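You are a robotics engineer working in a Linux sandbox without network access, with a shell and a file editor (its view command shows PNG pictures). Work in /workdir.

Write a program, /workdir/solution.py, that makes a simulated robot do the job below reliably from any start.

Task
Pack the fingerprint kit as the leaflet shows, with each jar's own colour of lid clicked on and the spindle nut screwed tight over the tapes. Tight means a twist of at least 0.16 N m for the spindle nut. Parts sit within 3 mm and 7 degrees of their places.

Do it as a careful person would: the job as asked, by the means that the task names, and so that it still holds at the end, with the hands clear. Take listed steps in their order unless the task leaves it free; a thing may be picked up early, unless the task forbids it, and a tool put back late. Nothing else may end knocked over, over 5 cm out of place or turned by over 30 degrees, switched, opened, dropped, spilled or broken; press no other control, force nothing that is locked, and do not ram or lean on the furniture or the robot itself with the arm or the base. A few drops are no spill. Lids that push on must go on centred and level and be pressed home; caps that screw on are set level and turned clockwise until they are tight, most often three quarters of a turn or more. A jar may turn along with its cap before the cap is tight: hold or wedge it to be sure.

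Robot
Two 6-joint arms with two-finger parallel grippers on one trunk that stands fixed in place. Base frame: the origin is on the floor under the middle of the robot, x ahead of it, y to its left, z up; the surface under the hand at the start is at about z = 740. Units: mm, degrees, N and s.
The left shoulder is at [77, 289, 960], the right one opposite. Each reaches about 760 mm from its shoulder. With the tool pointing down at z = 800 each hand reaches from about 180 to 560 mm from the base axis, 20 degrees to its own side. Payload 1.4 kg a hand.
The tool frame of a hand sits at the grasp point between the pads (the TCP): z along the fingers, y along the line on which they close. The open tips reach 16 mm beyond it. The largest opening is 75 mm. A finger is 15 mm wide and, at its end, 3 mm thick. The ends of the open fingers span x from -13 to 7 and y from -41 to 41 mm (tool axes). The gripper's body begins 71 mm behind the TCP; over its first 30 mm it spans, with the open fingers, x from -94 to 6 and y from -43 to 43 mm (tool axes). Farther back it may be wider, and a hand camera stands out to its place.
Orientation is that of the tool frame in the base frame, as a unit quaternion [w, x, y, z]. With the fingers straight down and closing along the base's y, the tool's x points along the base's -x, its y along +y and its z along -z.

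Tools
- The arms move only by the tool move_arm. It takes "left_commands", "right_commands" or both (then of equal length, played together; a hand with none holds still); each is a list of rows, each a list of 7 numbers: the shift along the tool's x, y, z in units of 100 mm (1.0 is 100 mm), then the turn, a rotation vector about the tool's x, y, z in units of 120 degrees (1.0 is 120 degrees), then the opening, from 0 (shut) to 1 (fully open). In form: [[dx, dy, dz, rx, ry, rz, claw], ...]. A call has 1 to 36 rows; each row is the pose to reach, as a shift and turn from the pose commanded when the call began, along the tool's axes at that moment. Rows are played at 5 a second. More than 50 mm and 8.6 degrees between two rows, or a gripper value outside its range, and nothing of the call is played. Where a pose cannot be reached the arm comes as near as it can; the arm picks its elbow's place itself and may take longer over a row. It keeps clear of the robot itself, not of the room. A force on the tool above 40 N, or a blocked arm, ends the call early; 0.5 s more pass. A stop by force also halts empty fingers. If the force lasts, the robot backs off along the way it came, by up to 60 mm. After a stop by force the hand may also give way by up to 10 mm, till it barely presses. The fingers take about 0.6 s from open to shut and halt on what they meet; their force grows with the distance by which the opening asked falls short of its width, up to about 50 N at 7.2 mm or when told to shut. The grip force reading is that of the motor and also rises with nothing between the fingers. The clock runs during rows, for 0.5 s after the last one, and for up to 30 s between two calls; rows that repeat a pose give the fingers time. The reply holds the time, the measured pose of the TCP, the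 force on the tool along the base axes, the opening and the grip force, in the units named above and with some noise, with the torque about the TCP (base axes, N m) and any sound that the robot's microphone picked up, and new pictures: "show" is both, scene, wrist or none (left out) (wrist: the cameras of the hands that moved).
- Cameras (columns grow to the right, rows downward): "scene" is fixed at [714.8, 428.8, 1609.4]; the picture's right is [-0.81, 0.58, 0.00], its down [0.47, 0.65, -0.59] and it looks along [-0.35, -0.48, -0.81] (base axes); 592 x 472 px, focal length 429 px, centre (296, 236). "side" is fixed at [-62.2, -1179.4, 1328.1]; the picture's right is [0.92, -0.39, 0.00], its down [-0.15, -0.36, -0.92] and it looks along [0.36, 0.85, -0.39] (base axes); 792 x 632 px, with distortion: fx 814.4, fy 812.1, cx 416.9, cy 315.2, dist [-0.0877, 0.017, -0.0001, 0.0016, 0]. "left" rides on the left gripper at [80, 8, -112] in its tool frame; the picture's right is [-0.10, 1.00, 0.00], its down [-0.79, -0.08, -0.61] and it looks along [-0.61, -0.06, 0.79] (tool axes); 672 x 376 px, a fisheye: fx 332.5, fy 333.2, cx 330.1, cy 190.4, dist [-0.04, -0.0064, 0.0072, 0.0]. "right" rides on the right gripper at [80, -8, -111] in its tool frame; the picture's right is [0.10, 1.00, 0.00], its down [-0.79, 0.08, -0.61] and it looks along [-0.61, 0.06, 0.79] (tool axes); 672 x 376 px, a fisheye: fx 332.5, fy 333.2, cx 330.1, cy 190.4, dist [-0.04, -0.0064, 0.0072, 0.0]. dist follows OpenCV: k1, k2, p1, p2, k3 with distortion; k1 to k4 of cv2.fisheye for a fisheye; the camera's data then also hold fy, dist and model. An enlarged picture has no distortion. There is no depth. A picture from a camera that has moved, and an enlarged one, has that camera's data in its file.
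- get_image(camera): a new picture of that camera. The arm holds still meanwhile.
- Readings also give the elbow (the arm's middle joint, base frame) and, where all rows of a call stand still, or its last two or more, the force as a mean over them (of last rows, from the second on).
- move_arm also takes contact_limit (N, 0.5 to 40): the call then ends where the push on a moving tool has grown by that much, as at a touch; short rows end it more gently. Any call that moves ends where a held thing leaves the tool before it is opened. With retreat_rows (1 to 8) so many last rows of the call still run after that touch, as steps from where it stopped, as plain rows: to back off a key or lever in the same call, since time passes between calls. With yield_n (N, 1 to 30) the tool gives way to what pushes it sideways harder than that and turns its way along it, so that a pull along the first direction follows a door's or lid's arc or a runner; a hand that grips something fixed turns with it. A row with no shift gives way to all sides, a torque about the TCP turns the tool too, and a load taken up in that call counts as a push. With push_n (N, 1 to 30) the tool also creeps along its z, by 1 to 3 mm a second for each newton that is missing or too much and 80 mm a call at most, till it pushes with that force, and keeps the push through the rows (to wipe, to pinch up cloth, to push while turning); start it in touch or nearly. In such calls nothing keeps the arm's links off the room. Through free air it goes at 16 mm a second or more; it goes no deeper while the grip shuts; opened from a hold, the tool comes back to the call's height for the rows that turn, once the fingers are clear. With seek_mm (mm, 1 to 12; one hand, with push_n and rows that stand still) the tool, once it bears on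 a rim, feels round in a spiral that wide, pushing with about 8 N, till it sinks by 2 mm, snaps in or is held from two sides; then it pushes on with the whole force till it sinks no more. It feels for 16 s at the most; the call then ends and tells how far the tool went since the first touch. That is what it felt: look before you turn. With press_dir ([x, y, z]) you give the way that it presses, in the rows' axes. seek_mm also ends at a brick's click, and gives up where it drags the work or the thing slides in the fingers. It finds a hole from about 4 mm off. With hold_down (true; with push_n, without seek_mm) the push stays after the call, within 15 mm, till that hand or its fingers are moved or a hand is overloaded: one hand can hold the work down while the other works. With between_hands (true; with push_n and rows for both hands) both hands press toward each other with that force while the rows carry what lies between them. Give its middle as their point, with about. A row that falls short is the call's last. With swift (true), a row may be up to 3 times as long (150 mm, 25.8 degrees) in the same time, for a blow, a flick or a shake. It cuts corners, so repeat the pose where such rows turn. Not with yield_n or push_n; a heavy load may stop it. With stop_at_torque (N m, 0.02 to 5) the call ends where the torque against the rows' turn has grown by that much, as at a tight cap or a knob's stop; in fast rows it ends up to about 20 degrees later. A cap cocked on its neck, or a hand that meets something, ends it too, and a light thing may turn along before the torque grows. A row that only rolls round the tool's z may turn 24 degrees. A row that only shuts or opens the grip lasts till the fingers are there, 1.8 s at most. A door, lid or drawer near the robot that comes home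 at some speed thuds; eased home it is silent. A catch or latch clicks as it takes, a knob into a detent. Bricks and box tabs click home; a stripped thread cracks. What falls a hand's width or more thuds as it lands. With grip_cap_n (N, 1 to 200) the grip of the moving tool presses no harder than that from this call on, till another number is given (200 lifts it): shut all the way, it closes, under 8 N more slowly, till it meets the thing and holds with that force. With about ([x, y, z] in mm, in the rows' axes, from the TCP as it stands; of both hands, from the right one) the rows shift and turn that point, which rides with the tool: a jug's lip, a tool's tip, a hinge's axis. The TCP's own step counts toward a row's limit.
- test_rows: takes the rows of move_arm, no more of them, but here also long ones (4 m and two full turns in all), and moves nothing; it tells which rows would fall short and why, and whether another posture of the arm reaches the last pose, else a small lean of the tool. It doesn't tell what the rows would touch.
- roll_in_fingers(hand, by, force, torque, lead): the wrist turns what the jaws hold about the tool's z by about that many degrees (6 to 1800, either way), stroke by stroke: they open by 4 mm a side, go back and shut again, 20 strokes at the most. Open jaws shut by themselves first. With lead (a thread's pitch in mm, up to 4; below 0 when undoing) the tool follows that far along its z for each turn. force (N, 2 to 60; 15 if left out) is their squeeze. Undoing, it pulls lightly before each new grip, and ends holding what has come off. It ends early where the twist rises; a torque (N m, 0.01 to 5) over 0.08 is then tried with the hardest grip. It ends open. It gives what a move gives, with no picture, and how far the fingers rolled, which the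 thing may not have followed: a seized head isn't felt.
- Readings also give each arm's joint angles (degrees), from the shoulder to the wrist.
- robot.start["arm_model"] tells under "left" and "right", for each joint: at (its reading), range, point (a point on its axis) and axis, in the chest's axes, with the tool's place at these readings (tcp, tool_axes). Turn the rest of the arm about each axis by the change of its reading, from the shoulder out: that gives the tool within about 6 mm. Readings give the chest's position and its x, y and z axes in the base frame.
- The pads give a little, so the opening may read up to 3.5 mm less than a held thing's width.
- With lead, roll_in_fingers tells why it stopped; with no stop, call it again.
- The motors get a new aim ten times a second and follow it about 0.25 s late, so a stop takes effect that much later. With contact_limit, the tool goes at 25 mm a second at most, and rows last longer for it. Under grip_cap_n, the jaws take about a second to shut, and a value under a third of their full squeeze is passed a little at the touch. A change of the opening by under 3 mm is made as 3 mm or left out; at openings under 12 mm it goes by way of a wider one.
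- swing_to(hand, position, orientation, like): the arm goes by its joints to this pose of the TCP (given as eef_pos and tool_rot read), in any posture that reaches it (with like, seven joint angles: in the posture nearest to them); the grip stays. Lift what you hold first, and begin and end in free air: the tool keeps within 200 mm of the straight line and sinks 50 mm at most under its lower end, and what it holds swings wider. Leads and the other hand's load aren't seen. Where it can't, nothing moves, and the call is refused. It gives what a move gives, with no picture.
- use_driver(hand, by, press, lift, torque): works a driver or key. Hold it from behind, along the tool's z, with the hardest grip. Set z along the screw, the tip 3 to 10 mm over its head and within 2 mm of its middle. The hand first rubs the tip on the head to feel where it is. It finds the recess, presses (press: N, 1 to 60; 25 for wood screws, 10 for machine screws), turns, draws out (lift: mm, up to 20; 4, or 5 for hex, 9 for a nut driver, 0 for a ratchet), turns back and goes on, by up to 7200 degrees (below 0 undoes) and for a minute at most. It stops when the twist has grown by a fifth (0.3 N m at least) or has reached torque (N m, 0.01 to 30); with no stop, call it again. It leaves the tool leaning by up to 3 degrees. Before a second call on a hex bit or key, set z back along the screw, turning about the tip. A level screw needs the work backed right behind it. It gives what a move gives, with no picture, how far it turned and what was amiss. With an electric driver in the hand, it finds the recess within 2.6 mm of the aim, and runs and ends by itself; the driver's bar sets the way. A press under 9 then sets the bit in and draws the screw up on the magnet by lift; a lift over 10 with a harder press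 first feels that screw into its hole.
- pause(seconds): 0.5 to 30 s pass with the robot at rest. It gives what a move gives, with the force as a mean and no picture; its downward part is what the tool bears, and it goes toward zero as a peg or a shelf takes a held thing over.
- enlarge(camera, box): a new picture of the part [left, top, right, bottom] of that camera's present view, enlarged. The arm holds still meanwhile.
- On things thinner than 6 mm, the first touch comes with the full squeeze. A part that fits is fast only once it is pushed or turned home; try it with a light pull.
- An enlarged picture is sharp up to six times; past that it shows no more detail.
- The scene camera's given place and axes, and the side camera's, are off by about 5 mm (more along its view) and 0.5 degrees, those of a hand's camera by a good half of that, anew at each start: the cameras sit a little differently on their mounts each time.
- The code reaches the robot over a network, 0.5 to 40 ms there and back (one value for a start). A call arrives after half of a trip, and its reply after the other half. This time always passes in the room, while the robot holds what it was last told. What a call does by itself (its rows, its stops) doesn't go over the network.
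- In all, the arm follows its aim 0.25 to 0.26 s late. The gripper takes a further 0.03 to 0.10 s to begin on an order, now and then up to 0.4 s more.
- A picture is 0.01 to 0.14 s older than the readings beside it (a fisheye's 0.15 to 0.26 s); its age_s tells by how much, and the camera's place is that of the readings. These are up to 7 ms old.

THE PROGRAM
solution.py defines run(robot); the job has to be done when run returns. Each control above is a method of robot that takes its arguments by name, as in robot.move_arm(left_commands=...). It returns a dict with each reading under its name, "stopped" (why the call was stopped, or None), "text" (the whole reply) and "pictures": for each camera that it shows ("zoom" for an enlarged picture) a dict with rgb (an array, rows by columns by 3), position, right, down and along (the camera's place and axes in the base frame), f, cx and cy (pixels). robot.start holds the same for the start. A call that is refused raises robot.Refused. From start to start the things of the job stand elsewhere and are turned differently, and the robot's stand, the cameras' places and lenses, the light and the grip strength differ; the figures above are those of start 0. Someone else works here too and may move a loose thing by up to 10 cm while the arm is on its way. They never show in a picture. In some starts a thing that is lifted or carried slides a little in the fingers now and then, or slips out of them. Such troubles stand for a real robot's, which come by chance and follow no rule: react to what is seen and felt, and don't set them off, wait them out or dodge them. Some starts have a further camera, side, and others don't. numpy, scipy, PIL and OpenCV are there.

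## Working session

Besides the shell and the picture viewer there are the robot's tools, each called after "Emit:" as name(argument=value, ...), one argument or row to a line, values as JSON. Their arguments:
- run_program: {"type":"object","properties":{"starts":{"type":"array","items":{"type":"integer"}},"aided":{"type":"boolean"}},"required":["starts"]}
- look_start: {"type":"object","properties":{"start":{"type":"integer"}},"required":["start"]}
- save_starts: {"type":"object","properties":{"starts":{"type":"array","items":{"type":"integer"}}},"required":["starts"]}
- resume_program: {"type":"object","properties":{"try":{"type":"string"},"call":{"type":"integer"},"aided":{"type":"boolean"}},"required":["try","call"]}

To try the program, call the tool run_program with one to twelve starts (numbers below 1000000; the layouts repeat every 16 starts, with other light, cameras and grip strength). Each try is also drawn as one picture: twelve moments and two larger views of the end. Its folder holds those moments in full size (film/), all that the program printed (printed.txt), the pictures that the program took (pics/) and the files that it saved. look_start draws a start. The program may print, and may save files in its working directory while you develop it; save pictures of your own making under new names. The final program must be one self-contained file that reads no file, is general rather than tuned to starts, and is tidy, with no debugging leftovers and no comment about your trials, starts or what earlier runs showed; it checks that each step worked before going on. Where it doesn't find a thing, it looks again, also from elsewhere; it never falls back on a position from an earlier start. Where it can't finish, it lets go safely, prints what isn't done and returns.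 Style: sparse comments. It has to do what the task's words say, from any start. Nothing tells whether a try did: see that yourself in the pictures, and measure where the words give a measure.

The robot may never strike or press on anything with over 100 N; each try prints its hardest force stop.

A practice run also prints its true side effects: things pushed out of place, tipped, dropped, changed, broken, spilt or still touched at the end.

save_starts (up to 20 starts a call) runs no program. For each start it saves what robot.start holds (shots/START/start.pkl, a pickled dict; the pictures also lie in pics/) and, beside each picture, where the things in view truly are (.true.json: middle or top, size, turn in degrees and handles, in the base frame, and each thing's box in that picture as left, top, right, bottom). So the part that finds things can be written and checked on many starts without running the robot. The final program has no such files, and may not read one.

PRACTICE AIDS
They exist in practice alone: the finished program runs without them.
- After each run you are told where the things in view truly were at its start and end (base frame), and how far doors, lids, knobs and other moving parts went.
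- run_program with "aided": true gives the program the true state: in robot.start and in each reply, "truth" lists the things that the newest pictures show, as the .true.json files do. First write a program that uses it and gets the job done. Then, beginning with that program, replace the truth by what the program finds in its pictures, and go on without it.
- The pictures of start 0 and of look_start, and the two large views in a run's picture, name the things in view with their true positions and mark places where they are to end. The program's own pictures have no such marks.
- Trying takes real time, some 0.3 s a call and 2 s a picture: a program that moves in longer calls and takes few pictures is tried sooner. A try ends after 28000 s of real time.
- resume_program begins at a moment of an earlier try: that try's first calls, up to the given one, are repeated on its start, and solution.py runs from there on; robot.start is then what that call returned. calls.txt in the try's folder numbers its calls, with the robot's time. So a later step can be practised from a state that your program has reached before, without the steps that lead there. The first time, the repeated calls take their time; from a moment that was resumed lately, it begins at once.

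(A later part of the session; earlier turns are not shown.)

```bash
cd /workdir; ls; ls runs | tail -20; cat mk.sh lg.sh; wc -l src/*
```

```text
base.py
cal1.pkl
cal2.py
cam.py
det0.pkl
det8.pkl
ed.py
exp.py
exp_cal.py
exp_nut.py
exp_servo.py
fingerG.npy
fitprof.py
lay.py
lg.sh
mk.sh
mont.py
off.py
old
pics
runs
sh.py
shots
solution.py
src
start0
surv.py
t.py
t10.py
t2.py
t3.py
t4.py
t5.py
t6.py
t7.py
t8.py
t9.py
v
015_start17
016_start0
017_start0
017_start16
018_start0
019_start0
019_start1
020_start0
020_start1
021_start0
021_start1
021_start3
022_start0
022_start2
023_start18
023_start2
023_start34
023_start50
024_start2
024_start3
#!/bin/bash
# mk.sh [-f] files... : concatenates into solution.py; -f strips the #DBG lines
python3 - "$@" <<'P'
import sys
files=sys.argv[1:];final=files[0]=='-f';out=''
for f in files[final:]:
    s=open(f).read()
    if '#MAIN\n' in s: s=s.split('#MAIN\n',1)[1]
    out+=s
if final: out=''.join(l for l in out.splitlines(True) if '#DBG' not in l)
compile(out,'solution.py','exec')
open('solution.py','w').write(out)
P
#!/bin/bash
# lg.sh run_start [pattern] : log without per-fit lines
sed -n '/=====/,$p' runs/$1/log.txt | grep -v '^      \|^   shot\|^direct\|^found\|^leaflet' | cut -c1-190
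  202 src/a_geom.py
  163 src/b_shapes.py
  167 src/c1_track.py
   99 src/c2_detect.py
  205 src/d_arm.py
  206 src/e_world.py
  122 src/f_survey.py
  146 src/g_plan.py
  164 src/h_job.py
 1474 total
```

```bash
cd /workdir; cat src/a_geom.py src/b_shapes.py src/c1_track.py src/c2_detect.py
```

```text
"""Packs the fingerprint kit. Units are mm, degrees, N and s; poses are 4x4 matrices."""
from collections import namedtuple

import cv2
import numpy as np
from numpy.linalg import norm
from scipy.spatial.transform import Rotation

TABLE, DECK = 740.0, 774.0
SIDES = {'left': 1, 'right': -1}
X, Y, Z = np.eye(3)


class Failure(Exception):
    pass
import time, pickle, os  #DBG
np.set_printoptions(suppress=True, precision=2, linewidth=220)  #DBG
def log(*a):  #DBG
    with open('log.txt', 'a') as f: print(*['%.2f' % v if isinstance(v, (float, np.floating)) else v for v in a], file=f)  #DBG


# ---------------------------------------------------------------- geometry

def unit(v):
    return v / np.maximum(norm(v, axis=-1, keepdims=True), 1e-9)


def rotation(vector):
    v = np.radians(vector)
    angle = norm(v, axis=-1)[..., None, None]
    k = np.cross(np.eye(3), v[..., None, :])
    return np.eye(3) + np.sinc(angle / np.pi) * k + 0.5 * np.sinc(angle / (2 * np.pi)) ** 2 * (k @ k)


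def pose(position=(0, 0, 0), turn=np.eye(3)):
    position = np.asarray(position, float)
    T = np.zeros(np.broadcast_shapes(position.shape[:-1], turn.shape[:-2]) + (4, 4))
    T[..., :3, :3], T[..., :3, 3], T[..., 3, 3] = turn, position, 1
    return T


def spin(axis, angle):
    return pose(turn=rotation(np.multiply.outer(angle, axis)))


def inverse(T):
    back = np.swapaxes(T[..., :3, :3], -1, -2)
    return pose(-(back @ T[..., :3, 3:])[..., 0], back)


def from_twist(d):
    return pose(d[..., :3], rotation(d[..., 3:]))


def to_twist(T):
    turn = Rotation.from_matrix(T[..., :3, :3].reshape(-1, 3, 3)).as_rotvec(degrees=True)
    return np.concatenate([T[..., :3, 3], turn.reshape(T.shape[:-2] + (3,))], -1)


def apply(T, points):
    return points @ np.swapaxes(T[..., :3, :3], -1, -2) + T[..., None, :3, 3]


def locus(T, point):
    return T[:3, :3] @ point + T[:3, 3]


def raised(T, height):
    return pose(np.multiply.outer(height, Z)) @ T


def yaw_of(T):
    return np.degrees(np.arctan2(T[..., 1, 0], T[..., 0, 0]))


def lean_of(T):
    return np.degrees(np.arccos(np.clip(T[..., 2, 2], -1, 1)))


def wrap(angle, period=360):
    return (angle + period / 2) % period - period / 2


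def circle(count):
    angle = (np.arange(count) + 0.5) * 2 * np.pi / count
    return np.stack([np.cos(angle), np.sin(angle), 0 * angle], -1)


def between(a, b, count):
    return np.add(a, np.multiply.outer((np.arange(count) + 0.5) / count, np.subtract(b, a)))


def easing(count):
    pace = np.cumsum(np.minimum(1, 0.4 * np.minimum(np.arange(count) + 1, count - np.arange(count))))
    return pace / pace[-1]


def grid(*axes):
    return np.stack(np.meshgrid(*axes, indexing='ij'), -1).reshape(-1, len(axes)).astype(float)


# ---------------------------------------------------------------- kinematics

DOWN = pose(turn=np.diag([-1.0, 1.0, -1.0]))
JOINT_POINTS = np.array([(0, 0, 0), (20, 0, 0), (20, 0, 264), (265, 0, 324), (265, 0, 250), (265, 0, 250)], float)
JOINT_ZERO = np.array([0, 0, 90, 90, 90, 0], float)
JOINT_LOW = np.array([-110, -60, 22, -86, 15, -116], float)
JOINT_HIGH = np.array([110, 110, 165, 86, 165, 116], float)


def tool_pose(position, heading, pitch):
    """Fingers down, leaning towards the heading by the pitch, and closing along a level line."""
    return pose(position) @ spin(Z, heading) @ spin(-Y, pitch) @ DOWN


def shoulder(side):
    return np.array([60.0, 300.0 * side, 960.0])


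def joint_axes(side):
    return np.array([-side * Z, Y, Y, Y, side * X, side * Z])


def links(side, q):
    """The frames of the six links, each at its joint, and that of the tool."""
    turns = rotation((q - JOINT_ZERO)[..., None] * joint_axes(side))
    frames, T = [], pose(shoulder(side))
    for i, offset in enumerate(np.diff(JOINT_POINTS, axis=0, prepend=0)):
        T = T @ pose(offset, turns[..., i, :, :])
        frames.append(T)
    return frames + [T @ pose([-44, 0, -166.3]) @ DOWN]


def forward(side, q):
    return links(side, q)[-1]


def jacobian(side, q):
    """Columns: the tool's shift and turn, in base axes, for one radian of each joint."""
    *frames, tool = links(side, q)
    axes = np.array([T[:3, :3] @ axis for T, axis in zip(frames, joint_axes(side))])
    return np.vstack([np.cross(axes, tool[:3, 3] - np.array(frames)[:, :3, 3]).T, axes.T])


def backward(side, T):
    """Joint angles for tool poses; NaN where the arm is too short."""
    wrist = T[..., :3, 3] - 166.3 * T[..., :3, 2] - 44 * T[..., :3, 0] - shoulder(side)
    swing = np.arctan2(wrist[..., 1], wrist[..., 0])
    R = spin(-Z, np.degrees(swing)) @ T @ DOWN
    tip = np.arctan2(R[..., 0, 2], R[..., 2, 2])
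    out = np.hypot(wrist[..., 0], wrist[..., 1]) - 20 + 74 * np.sin(tip)
    up = wrist[..., 2] + 74 * np.cos(tip)
    upper, lower = 264, np.hypot(245, 60)
    cosine = (out ** 2 + up ** 2 - upper ** 2 - lower ** 2) / (2 * upper * lower)
    bend = np.arccos(np.where(abs(cosine) <= 1, cosine, np.nan))
    q2 = np.arctan2(out, up) - np.arctan2(lower * np.sin(bend), upper + lower * np.cos(bend))
    q3 = bend + np.arctan2(60, 245)
    q5 = np.pi / 2 - side * np.arcsin(np.clip(R[..., 1, 2], -1, 1))
    q6 = side * np.arctan2(R[..., 1, 0], R[..., 1, 1])
    return np.degrees(np.stack([-side * swing, q2, q3, tip - q2 - q3 + np.pi, q5, q6], -1))


def slack(q):
    """Degrees to the nearest joint limit; negative where the pose is out of reach."""
    return np.nan_to_num(np.minimum(q - JOINT_LOW, JOINT_HIGH - q).min(-1), nan=-99)


# ---------------------------------------------------------------- pictures

class Picture:
    def __init__(self, data):
        self.rgb = data['rgb']
        self.size = np.array(self.rgb.shape[1::-1])
        u, _, vt = np.linalg.svd(np.array([data['right'], data['down'], data['along']], float).T)
        self.nominal = pose(data['position'], u @ vt)
        self.focal = np.array([data['f'], data.get('fy', data['f'])], float)
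        self.centre = np.array([data['cx'], data['cy']]) - 0.5
        self.fisheye = data.get('model') == 'fisheye'
        self.dist = np.resize(np.r_[data.get('dist', []), np.zeros(5)], 5)
        self.linear = cv2.GaussianBlur((self.rgb.astype(np.float32) / 100) ** 1.8, (0, 0), 0.7)

    def project(self, points):
        xy, depth, k = points[..., :2], points[..., 2:], self.dist
        if self.fisheye:
            angle = np.arctan2(norm(xy, axis=-1, keepdims=True), depth)
            m = unit(xy) * angle * np.polyval([k[3], k[2], k[1], k[0], 1], angle ** 2)
        else:
            m = np.clip(xy / np.maximum(depth, 1e-3), -3, 3)
            r2 = np.minimum((m ** 2).sum(-1, keepdims=True), 1.5)
            skew = 2 * m * (m @ k[[3, 2]])[..., None] + r2 * k[[3, 2]]
            m = m * np.polyval([k[4], k[1], k[0], 1], r2) + skew
        return m * self.focal + self.centre

    def holds(self, pixels, margin=3):
        return ((pixels > margin) & (pixels < self.size - 1 - margin)).all(-1)


def sample(image, pixels):
    flat = pixels.reshape(-1, 2).astype(np.float32)
    rows = np.resize(flat, (len(flat) // 1024 + 1, 1024, 2))
    values = cv2.remap(image, rows, None, cv2.INTER_LINEAR, borderMode=cv2.BORDER_REPLICATE)
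    return values.reshape((-1,) + image.shape[2:])[:len(flat)].reshape(pixels.shape[:-1] + image.shape[2:])
from a_geom import *
#MAIN


# ---------------------------------------------------------------- shapes

class Shape:
    """Edges for fitting to pictures, and upright boxes and cylinders for occlusion and collision."""

    def __init__(self):
        self.edges = np.zeros((0, 3, 3))  # point, tangent, direction towards the darker side (or zero)
        self.rods = np.zeros((0, 11))     # point on the axis, axis, free side (or zero), radius, taper
        self.solids = np.zeros((0, 7))    # centre, half sizes, round or not
        self.cores = np.zeros((0, 7))

    def line(self, a, b, spacing=4, dark=(0, 0, 0)):
        points = between(a, b, int(norm(np.subtract(b, a)) / spacing) + 1)
        rows = np.stack(np.broadcast_arrays(points, unit(np.subtract(b, a, dtype=float)), dark), 1)
        self.edges = np.vstack([self.edges, rows])
        return self

    def ring(self, radius, z, at=(0, 0), dark=False):
        out = circle(int(12 + 1.4 * radius))
        rows = np.stack([radius * out + [*at, z], np.cross(Z, out), -out * dark], 1)
        self.edges = np.vstack([self.edges, rows])
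        return self

    def rod(self, a, b, r0, r1, free=(0, 0, 0)):
        length = norm(np.subtract(b, a))
        ends = [[*end, *np.subtract(b, a) / length, *free, radius, (r1 - r0) / length] for end, radius in ((a, r0), (b, r1))]
        self.rods = np.vstack([self.rods, between(*ends, int(length / 3) + 1)])
        return self

    def solid(self, centre, half, is_round=False, core=None):
        self.solids = np.vstack([self.solids, [*centre, *half, is_round]])
        if core is not None:
            self.cores = np.vstack([self.cores, [*centre, *np.subtract(core, 0.3), is_round]])
        return self

    def lathe(self, profile, rings, at=(0, 0)):
        for (r0, z0), (r1, z1) in zip(profile, profile[1:]):
            if z1 - z0 > 3:
                self.rod((*at, z0), (*at, z1), r0, r1)
            if z1 > z0:
                wide, slim, half = max(r0, r1), min(r0, r1), (z1 - z0) / 2
                self.solid((*at, z0 + half), (wide, wide, half), True, (slim, slim, half + 0.25))
        for radius, z in rings:
            self.ring(radius, z, at)
        return self

    def box(self, low, high, bevel=0.0, spacing=4):
        low, high = np.add(low, bevel), np.subtract(high, bevel)
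        corners = grid(*zip(low, high))
        for i, j in grid(range(8), range(8)).astype(int):
            if i < j and (corners[i] != corners[j]).sum() == 1:
                step = 2 * unit(corners[j] - corners[i])
                if bevel:
                    free = unit(np.sign((corners[i] + corners[j] - low - high).round(3)))
                    self.rod(corners[i] + step, corners[j] - step, bevel, bevel, free)
                else:
                    self.line(corners[i] + step, corners[j] - step, spacing)
        half = (high - low) / 2
        return self.solid(low + half, half + bevel, core=half + 0.7 * bevel)

    @property
    def spheres(self):
        return np.vstack([np.pad(self.edges[::3, 0], ((0, 0), (0, 1))), self.rods[::3, [0, 1, 2, 9]]])

    def outline(self, eye):
        centre, axis, free, radius, taper = np.hsplit(self.rods, [3, 6, 9, 10])
        along = ((eye - centre) * axis).sum(1, keepdims=True)
        across = eye - centre - along * axis
        cosine = (radius + taper * along) / np.maximum(norm(across, axis=1, keepdims=True), 1e-6)
        rows = [self.edges]
        for sign in (1, -1):
            out = cosine * unit(across) + sign * np.sqrt(np.maximum(1 - cosine ** 2, 0)) * np.cross(axis, unit(across))
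            exists = (abs(cosine[:, 0]) < 1) & (((out - 0.7 * free) * free).sum(1) >= 0)
            rows.append(np.stack([centre + radius * out, axis + taper * out, 0 * out], 1)[exists])
        rows = np.vstack(rows)
        return rows[~Solids([(pose(), self.cores)]).hide(eye, rows[:, 0])]


class Solids:
    def __init__(self, groups):
        groups = [(T, rows) for T, rows in groups if len(rows)]
        self.frames = np.vstack([np.zeros((0, 4, 4))] + [T @ pose(rows[:, :3]) for T, rows in groups])
        rows = np.vstack([np.zeros((0, 7))] + [rows for _, rows in groups])
        self.half, self.is_round = rows[:, 3:6], rows[:, 6] > 0

    def hide(self, eye, points, margin=0.0):
        """Which points lie behind or inside a solid."""
        frames = inverse(self.frames)
        start = apply(frames, np.atleast_2d(eye))
        way = apply(frames, points) - start + 1e-9
        half = (self.half + [margin, margin, 0])[:, None]
        t0, t1 = (-half - start) / way, (half - start) / way
        near, far = np.minimum(t0, t1).max(-1), np.maximum(t0, t1).min(-1)
        a, b = (way[..., :2] ** 2).sum(-1), (way * start)[..., :2].sum(-1)
        root = np.sqrt(np.maximum(b * b - a * ((start[..., :2] ** 2).sum(-1) - half[..., 0] ** 2), 0))
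        near = np.where(self.is_round[:, None], np.maximum(near, (-b - root) / a), near)
        far = np.where(self.is_round[:, None], np.minimum(far, (-b + root) / a), far)
        return ((near < far) & (near < 1) & (far > 0)).any(0)

    def distance(self, points, limit=60.0):
        flat = points.reshape(-1, 3)
        best = np.full(len(flat), float(limit))
        for T, half, is_round in zip(self.frames, self.half, self.is_round):
            near = np.flatnonzero((abs(flat - T[:3, 3]) < abs(T[:3, :3]) @ half + limit).all(1))
            local = abs((flat[near] - T[:3, 3]) @ T[:3, :3])
            if is_round:
                local[:, 0], local[:, 1] = np.hypot(local[:, 0], local[:, 1]), -1e3
            gap = local - half
            best[near] = np.minimum(best[near], norm(np.maximum(gap, 0), axis=1) + np.minimum(gap.max(1), 0))
        return best.reshape(points.shape[:-1])


def caddy_shape():
    shape = Shape().box((-170, -80, TABLE - DECK), (170, 80, 0), spacing=7)
    shape.edges = shape.edges[shape.edges[:, 0, 2] > TABLE - DECK + 1]
    for x, radius in ((-140, 6.75), (-98, 6.75), (-56, 6.75), (-5, 12.75), (53, 19.75)):
        shape.ring(radius, 0, (x, 42), dark=True)
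    shape.ring(27, 0, (-125, -40), dark=True).ring(27, 0, (-60, -40)).ring(27, 0, (5, -40))
    shape.ring(22.8, 0, (-60, -40), dark=True)
    for x, sign in grid((66, 104, 142), (1, -1)):
        shape.line((x + sign * 8.75, -67, 0), (x + sign * 8.75, -13, 0), dark=-sign * X)
        shape.line((x - 7, sign * 28.75 - 40, 0), (x + 7, sign * 28.75 - 40, 0), dark=-sign * Y)
    return shape.lathe([(12, 0), (12, 47), (9, 50), (3, 50), (3, 61.3), (2.3, 62)], [(12, 47), (9, 50), (2.3, 62)], (125, 40))


def finger_shape(opening):
    outer = [(6.5, 2.5, 13.3), (6.9, 3.6, 5.9), (6.7, 5.2, -3.2), (7.1, 6.8, -13), (7.7, 8.9, -19.5), (7.8, 12.5, -28.4),
             (8.2, 19.7, -46.4)]
    inner = [(-1.8, 0, 15.8), (-4.7, -0.2, 14.8), (-12.3, -0.2, 7), (-17.7, -0.1, 0.9), (-27, 0.4, -9.6), (-41.3, 1.4, -25.7)]
    slices = [(-8, 3, 11, 16), (-15, 4, 4, 11), (-24, 5.5, -6, 4), (-37, 9, -20, -6), (-55, 16, -38, -20), (-94, 23, -71, -38)]
    shape = Shape().solid((-42, 0, -86), (52, 45, 15))
    for sign in (1, -1):
        for line in (outer, inner) if opening > 30 else (outer,):
            points = np.add(line, opening / 2 * Y) * [1, sign, 1]
                shape.line(a, b, 2.5)
        for back, thick, low, high in slices:
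            centre = ((back + 7.5) / 2, sign * (opening + thick) / 2, (low + high) / 2)
            shape.solid(centre, ((7.5 - back) / 2, thick / 2, (high - low) / 2))
    return shape


CADDY = caddy_shape()
JAR = Shape().lathe([(21, 0), (21, 36), (18, 36), (18, 45), (17, 46)], [(21, 1.5), (21, 23), (21, 35.7), (18, 45), (15.9, 46)])
LID = Shape().lathe([(22.4, 0), (22.4, 13), (21, 15)], [(22.4, 0), (21, 15)])
< truncated lines 352-359 >
...7.9, 101), (7, 102)], [(6, 1), (7.9, 82), (7, 102)])
BRUSH_RACK = Shape().box((-80, -25, 0), (80, 25, 26))
CARD_RACK = Shape().box((-75, -40, 0), (75, 40, 22))
LEAFLET = Shape().box((0, -109, 0), (2, 311, 300), spacing=12).box((-0.2, -73, 11), (0, 73, 80), spacing=7)
LEAFLET.solid((60, 101, 150), (58, 200, 150))
FURNITURE = Shape().solid((500, 0, TABLE - 50), (600, 1500, 50)).solid((40, 0, 830), (120, 430, 30))
FURNITURE.solid((0, 0, 1200), (45, 45, 400), True).solid((60, 300, 920), (50, 50, 70), True).solid((60, -300, 920), (50, 50, 70), True)
from b_shapes import *
#MAIN


# ---------------------------------------------------------------- fitting shapes to pictures

STEP = 1e-3
NUDGES = from_twist(np.vstack([np.zeros(6), STEP * np.eye(6)]))


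def image_edges(picture, T, rows):
    """Pixels of the edge points and their normals, which point to the darker side where that is known."""
    points = rows[:, 0]
    pixels, ahead, aside = picture.project(apply(T, np.stack([points, points + 0.1 * rows[:, 1], points + 0.1 * rows[:, 2]])))
    normals = unit(ahead - pixels)[:, ::-1] * [-1, 1]
    return pixels, np.where(((aside - pixels) * normals).sum(1, keepdims=True) < 0, -normals, normals)


def pixel_rates(picture, T, points):
    pixels = picture.project(apply(T @ NUDGES, points))
    return np.moveaxis(pixels[1:] - pixels[0], 0, -1) / STEP


def contrast(before, after, darkens):
    step = before - after
    size = np.where(darkens, np.maximum(step.mean(-1), 0), norm(step, axis=-1) / 1.7)
    return size, ((before + after).mean(-1) / 2 + 0.03) ** -0.6


def find_edges(picture, pixels, normals, darkens, reach):
    """Offsets along the normals to the likeliest edges, and how strong those are."""
    offsets = np.arange(-np.ceil(reach) - 1.5, np.ceil(reach) + 1.6, 0.5)
    line = pixels[:, None] + normals[:, None] * offsets[:, None]
    aside = 1.5 * (normals[:, None, ::-1] * [-1, 1])
    values = sample(picture.linear, np.stack([line - aside, line, line + aside])).mean(0)
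    size, gain = contrast(values[:, :-4], values[:, 4:], darkens[:, None])
    offsets = offsets[3:-3]
    peak = (size[:, 1:-1] >= size[:, 2:]) & (size[:, 1:-1] > size[:, :-2])
    strength = np.where(peak, (size * gain)[:, 1:-1], 0)
    j = (np.sqrt(strength) * np.exp(-(offsets / reach) ** 2)).argmax(1)
    i = np.arange(len(j))
    a, b, c = size[i, j], size[i, j + 1], size[i, j + 2]
    return offsets[j] + np.clip(0.25 * (a - c) / np.minimum(a - 2 * b + c, -1e-9), -0.5, 0.5), strength[i, j]


def best_shift(picture, pixels, normals, darkens, spread):
    """The shift in the picture, within the given covariance, that lays most edge points on edges."""
    reach = np.minimum(3.5 * np.sqrt(np.diag(spread)), 200) + 1
    step = max(1.0, np.sqrt(reach.prod()) / 14)
    shift, score = np.zeros(2), 0
    image = picture.linear if step < 2.5 else cv2.GaussianBlur(picture.linear, (0, 0), step / 2.5)
    for step, reach, image in ((step, reach, image), (max(1.0, step / 3), np.full(2, step), picture.linear)):
        shifts = shift + grid(*[step * np.arange(-n, n + 1) for n in (reach / step).astype(int)])
        spots = pixels + shifts[:, None]
        size, gain = contrast(*sample(image, np.stack([spots - step * normals, spots + step * normals])), darkens)
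        scores = (np.minimum(size * gain, 0.35) / 0.35 * picture.holds(spots)).mean(1)
        scores -= 0.006 * (shifts @ np.linalg.inv(spread + np.eye(2)) * shifts).sum(1)
        shift, score = shifts[scores.argmax()], scores.max()
    return shift, score


class Fit:
    """The pose of a shape in a picture, starting from a guess with a known covariance in the shape's frame."""

    FAINT = 0.05

    def __init__(self, picture, shape, guess, spread, others):
        self.picture, self.shape, self.guess, self.others = picture, shape, guess, others
        self.spread = spread + 1e-8 * np.eye(6)
        self.pose, self.count, self.share, self.surprise = guess, 0, 0.0, 0.0
        rows = self.visible(guess)
        self.shown = len(rows) / max(1, len(shape.outline(inverse(guess)[:3, 3])))
        if len(rows) >= 12:
            self.refine(self.search(rows[::len(rows) // 120 + 1]))

    def visible(self, T):
        rows = self.shape.outline(inverse(T)[:3, 3])
        points = apply(T, rows[:, 0])
        keep = self.picture.holds(self.picture.project(points)) & (points[:, 2] > 20)
        return rows[keep][~self.others.hide(np.zeros(3), points[keep], 1.5)]

    def search(self, rows):
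        rates = pixel_rates(self.picture, self.guess, rows[:, 0])
        mean_rate = rates.mean(0)
        shift_spread = mean_rate @ self.spread @ mean_rate.T
        gain = self.spread @ mean_rate.T @ np.linalg.inv(shift_spread + 0.01 * np.eye(2))
        rest = self.spread - gain @ mean_rate @ self.spread
        warp = np.sqrt(np.einsum('nai,ij,naj', rates, rest, rates) / len(rows))
        draws = np.random.default_rng(0).multivariate_normal(np.zeros(6), rest, int(min(40, warp ** 2 / 2)) + 1, check_valid='ignore')
        draws[0] = 0
        found = []
        for draw in draws:
            edges = image_edges(self.picture, self.guess @ from_twist(draw), rows)
            shift, score = best_shift(self.picture, *edges, rows[:, 2].any(1), shift_spread)
            found.append((score, draw, edges[0] + shift))
        _, state, target = max(found, key=lambda item: item[0])
        for _ in range(2):
            state = state + gain @ (target - image_edges(self.picture, self.guess @ from_twist(state), rows)[0]).mean(0)
        self.reach = np.clip(2 + 1.5 * warp, 3, 12)
        return state

    def refine(self, state):
        prior = np.linalg.inv(self.spread)
        for reach in np.geomspace(self.reach, 2, 3 + int(self.reach / 3)):
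            T = self.guess @ from_twist(state)
            rows = self.visible(T)
            if len(rows) < 12:
                return
            pixels, normals = image_edges(self.picture, T, rows)
            offsets, strength = find_edges(self.picture, pixels, normals, rows[:, 2].any(1), reach)
            rates = np.einsum('na,nai->ni', normals, pixel_rates(self.picture, T, rows[:, 0]))
            noise = np.hypot(0.25, 0.1 * norm(rates[:, :3], axis=1))
            trust = np.clip(strength / self.FAINT - 0.7, 0, 1) * min(1, 40 / len(rows)) / noise ** 2
            step = np.zeros(6)
            for scale in (reach / 2, reach / 3, reach / 4, reach / 4):
                weights = trust / (1 + ((offsets - rates @ step) / np.maximum(scale, 1.3 * noise)) ** 2) ** 1.5
                self.information = rates.T @ (weights[:, None] * rates)
                step = np.linalg.solve(self.information + prior, rates.T @ (weights * offsets) - prior @ state)
            state = to_twist(from_twist(state) @ from_twist(step))
        misses = offsets - rates @ step
        self.pose, self.pull = self.guess @ from_twist(state), rates.T @ (weights * misses)
        self.rows, self.hits = rows, (abs(misses) < 2.5 * noise) & (strength > self.FAINT)
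        self.count, self.share = self.hits.sum(), self.hits.mean()
        self.surprise = np.sqrt(state @ prior @ state)


class Belief:
    """One Gaussian over the errors of the arms and cameras and the poses of all things."""

    def __init__(self):
        self.mean, self.cov = np.zeros(0), np.zeros((0, 0))

    def add(self, sigma):
        block = slice(len(self.mean), len(self.mean) + len(sigma))
        self.mean, self.cov = np.pad(self.mean, (0, len(sigma))), np.pad(self.cov, (0, len(sigma)))
        self.fade(block, 0, sigma)
        return block

    def fade(self, block, keep, sigma):
        keep = np.broadcast_to(keep, len(sigma))
        self.mean[block] *= keep
        self.cov[block] *= keep[:, None]
        self.cov[:, block] *= keep
        self.cov[block, block] += np.diag((1 - keep ** 2) * np.square(sigma))

    def loosen(self, block, sigma):
        self.cov[block, block] += np.diag(np.square(sigma))

    def linearise(self, function, origin=None):
        poses = function(self.mean + np.vstack([0 * self.mean, STEP * np.eye(len(self.mean))]))
        twists = to_twist(inverse(poses[0] if origin is None else origin) @ poses)
        return poses[0], twists[0], (twists[1:] - twists[0]).T / STEP

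    def predict(self, function):
        T, _, rates = self.linearise(function)
        return T, rates @ self.cov @ rates.T

    def update(self, function, seen, information, pull=np.zeros(6)):
        start = self.mean
        for _ in range(5):
            _, miss, rates = self.linearise(function, seen)
            gain = self.cov @ rates.T @ np.linalg.inv(np.eye(6) + information @ rates @ self.cov @ rates.T)
            before, self.mean = self.mean, start + gain @ (pull - information @ (miss + rates @ (start - self.mean)))
            if abs(rates @ (self.mean - before)).max() < 0.5:
                break
        self.cov = self.cov - gain @ information @ rates @ self.cov
        self.cov = (self.cov + self.cov.T) / 2
from c1_track import *
#MAIN


# ---------------------------------------------------------------- finding things by colour

WOOD, GLARE, GREEN, BLACK, WHITE, RED, ORANGE, BLUE, PURPLE, YELLOW, BRASS, HIDDEN = range(12)
COLOURS = np.array([  # warmth, magenta and brightness against the table's, then their spreads
    (0.02, -0.02, -0.05, 0.11, 0.05, 0.45), (-0.16, 0.01, 0.45, 0.07, 0.04, 0.3), (-0.35, -0.115, 0.3, 0.08, 0.035, 0.35),
    (-0.36, 0.02, -0.7, 0.1, 0.06, 0.5), (-0.34, -0.01, 0.7, 0.08, 0.035, 0.35), (0.5, 0.7, -0.4, 0.25, 0.2, 0.55),
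    (0.56, 0.08, -0.45, 0.17, 0.09, 0.45), (-0.85, 0.04, -0.15, 0.15, 0.07, 0.4), (-0.4, 0.8, -0.9, 0.2, 0.28, 0.4),
    (0.04, -0.22, 0.6, 0.09, 0.05, 0.22), (0.35, -0.33, -0.15, 0.25, 0.1, 0.5)], np.float32)
OPPONENTS = np.array([(0.707, 0, -0.707), (0.707, -1.414, 0.707), (0.333, 0.333, 0.333)], np.float32).T
WORK_LOW, WORK_HIGH = np.array([150, -620]), np.array([800, 600])


class View:
    """A picture taken from a known place, as a map of colour names."""

    def __init__(self, picture, place, robot_solids):
        self.picture, self.eye, self.to_camera = picture, place[:3, 3], inverse(place)
        shades = np.log(cv2.GaussianBlur(picture.rgb.astype(np.float32), (0, 0), 0.8) + 6) @ OPPONENTS
        shades -= self.table_shade(shades)
        cost = [(((shades - mean) / spread) ** 2).sum(-1) + 2 * np.log(spread.prod()) for mean, spread in COLOURS.reshape(-1, 2, 3)]
        self.names = np.pad(np.argmin(cost, 0).astype(np.uint8)[1:-1, 1:-1], 1, constant_values=HIDDEN)
        self.cover(robot_solids)

    def cover(self, solids):
        for T, half in zip(solids.frames, solids.half):
            corners = apply(self.to_camera @ T, grid(*[(-1, 0, 1)] * 3) * (half + 2))
            if corners[:, 2].max() > 20:
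                hull = cv2.convexHull(self.picture.project(corners[corners[:, 2] > 0]).round().astype(np.int32))
                cv2.fillConvexPoly(self.names, hull, HIDDEN)

    def table_shade(self, shades):
        pixels = self.picture.project(apply(self.to_camera, grid(range(200, 800, 6), range(-500, 550, 6), [TABLE])))
        found = sample(shades, np.vstack([pixels[self.picture.holds(pixels)], self.picture.centre]))
        shade = np.array([0.4, -0.02, 0])
        for _ in range(4):
            weights = np.exp(-(((found - shade)[:, :2] / [0.1, 0.06]) ** 2).sum(1)) + 1e-9
            shade = weights @ found / weights.sum()
        return shade.astype(np.float32)

    def colours(self, points):
        local = apply(self.to_camera, points)
        u, v = np.moveaxis(np.clip(self.picture.project(local).round(), 0, self.picture.size - 1).astype(int), -1, 0)
        names = np.where(local[..., 2] > 20, self.names[v, u], HIDDEN)
        return names, (names != HIDDEN) * np.minimum(1, self.picture.focal[0] / norm(local, axis=-1)) ** 2


class Patch:
    """The part of a thing that has one colour, as an upright box or cylinder."""

    def __init__(self, colour, half, bottom, top, is_round=True):
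        self.colour, self.centre, self.half = colour, (bottom + top) / 2 * Z, np.array([*half, (top - bottom) / 2])
        self.body = Solids([(pose(), Shape().solid(self.centre, self.half, is_round).solids)])
        self.step = np.clip(np.median(self.half) / 3, 4, 16)
        lattice = np.outer(np.arange(100), 1.22074 ** -np.arange(1, 4)) % 1
        self.points = self.centre + (2 * lattice - 1) * (self.half + 2.5 * self.step)

    def match(self, views, poses):
        """How much more of the patch's outline has its colour than of what lies around it."""
        points, sums = apply(poses, self.points), np.zeros((2, 2, len(poses)))
        for view in views:
            names, weights = view.colours(points)
            if weights.any():
                eyes = np.repeat(apply(inverse(poses), view.eye[None]), len(self.points), 1)
                inside = self.body.hide(eyes.reshape(-1, 3), (3 * self.points - 2 * eyes).reshape(-1, 3)).reshape(names.shape)
                weights = weights * np.array([inside, ~inside])
                sums += [(weights * (names == self.colour)).sum(-1), weights.sum(-1)]
        return sums[0, 0] / (sums[1, 0] + 6) - (sums[0, 1] + 6) / (sums[1, 1] + 12)

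    def spots(self, views, height, low, high, taken):
        xs, ys = np.arange(low[0], high[0], self.step), np.arange(low[1], high[1], self.step)
        spots, total, weight = grid(xs, ys, [height]), 0, 0.1
        for names, weights in (view.colours(spots) for view in views):
            total, weight = total + weights * (names == self.colour), weight + weights
        share = (total / weight).reshape(len(xs), len(ys))
        peaks = cv2.blur(share, (3, 3)) - cv2.blur(share, (int(4 * self.half.max() / self.step) | 1,) * 2)
        order = np.argsort(-np.where(taken.distance(spots, 5) > 3, peaks.ravel(), -1))
        return spots[order[:250]]

    def search(self, views, rest, yaws, low, high, taken):
        """The likeliest poses, each the resting pose turned and shifted on the level, with their scores."""
        centre = apply(rest, self.centre[None])[0]
        spots = self.spots(views, centre[2], low, high, taken)[::1 + len(yaws) // 4]
        place = lambda rows: pose(rows[:, :3]) @ spin(Z, rows[:, 3]) @ pose(-centre) @ rest
        rows = np.array([(*spot, yaw) for spot in spots for yaw in yaws])
        scores, found = self.match(views, place(rows)), []
        while len(rows) and len(found) < 4:
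            best = rows[scores.argmax()]
            apart = norm(rows[:, :2] - best[:2], axis=1) > 6 * self.step
            rows, scores = rows[apart], scores[apart]
            moves = grid(*[(-self.step, 0, self.step)] * 2, [0], (-6, 0, 6) if len(yaws) > 1 else [0])
            for scale in (1, 1, 0.5, 0.25):
                near = self.match(views, place(best + scale * moves))
                best = best + scale * moves[near.argmax()]
            found.append((near.max(), place(best[None])[0]))
        return sorted(found, key=lambda item: -item[0])
```

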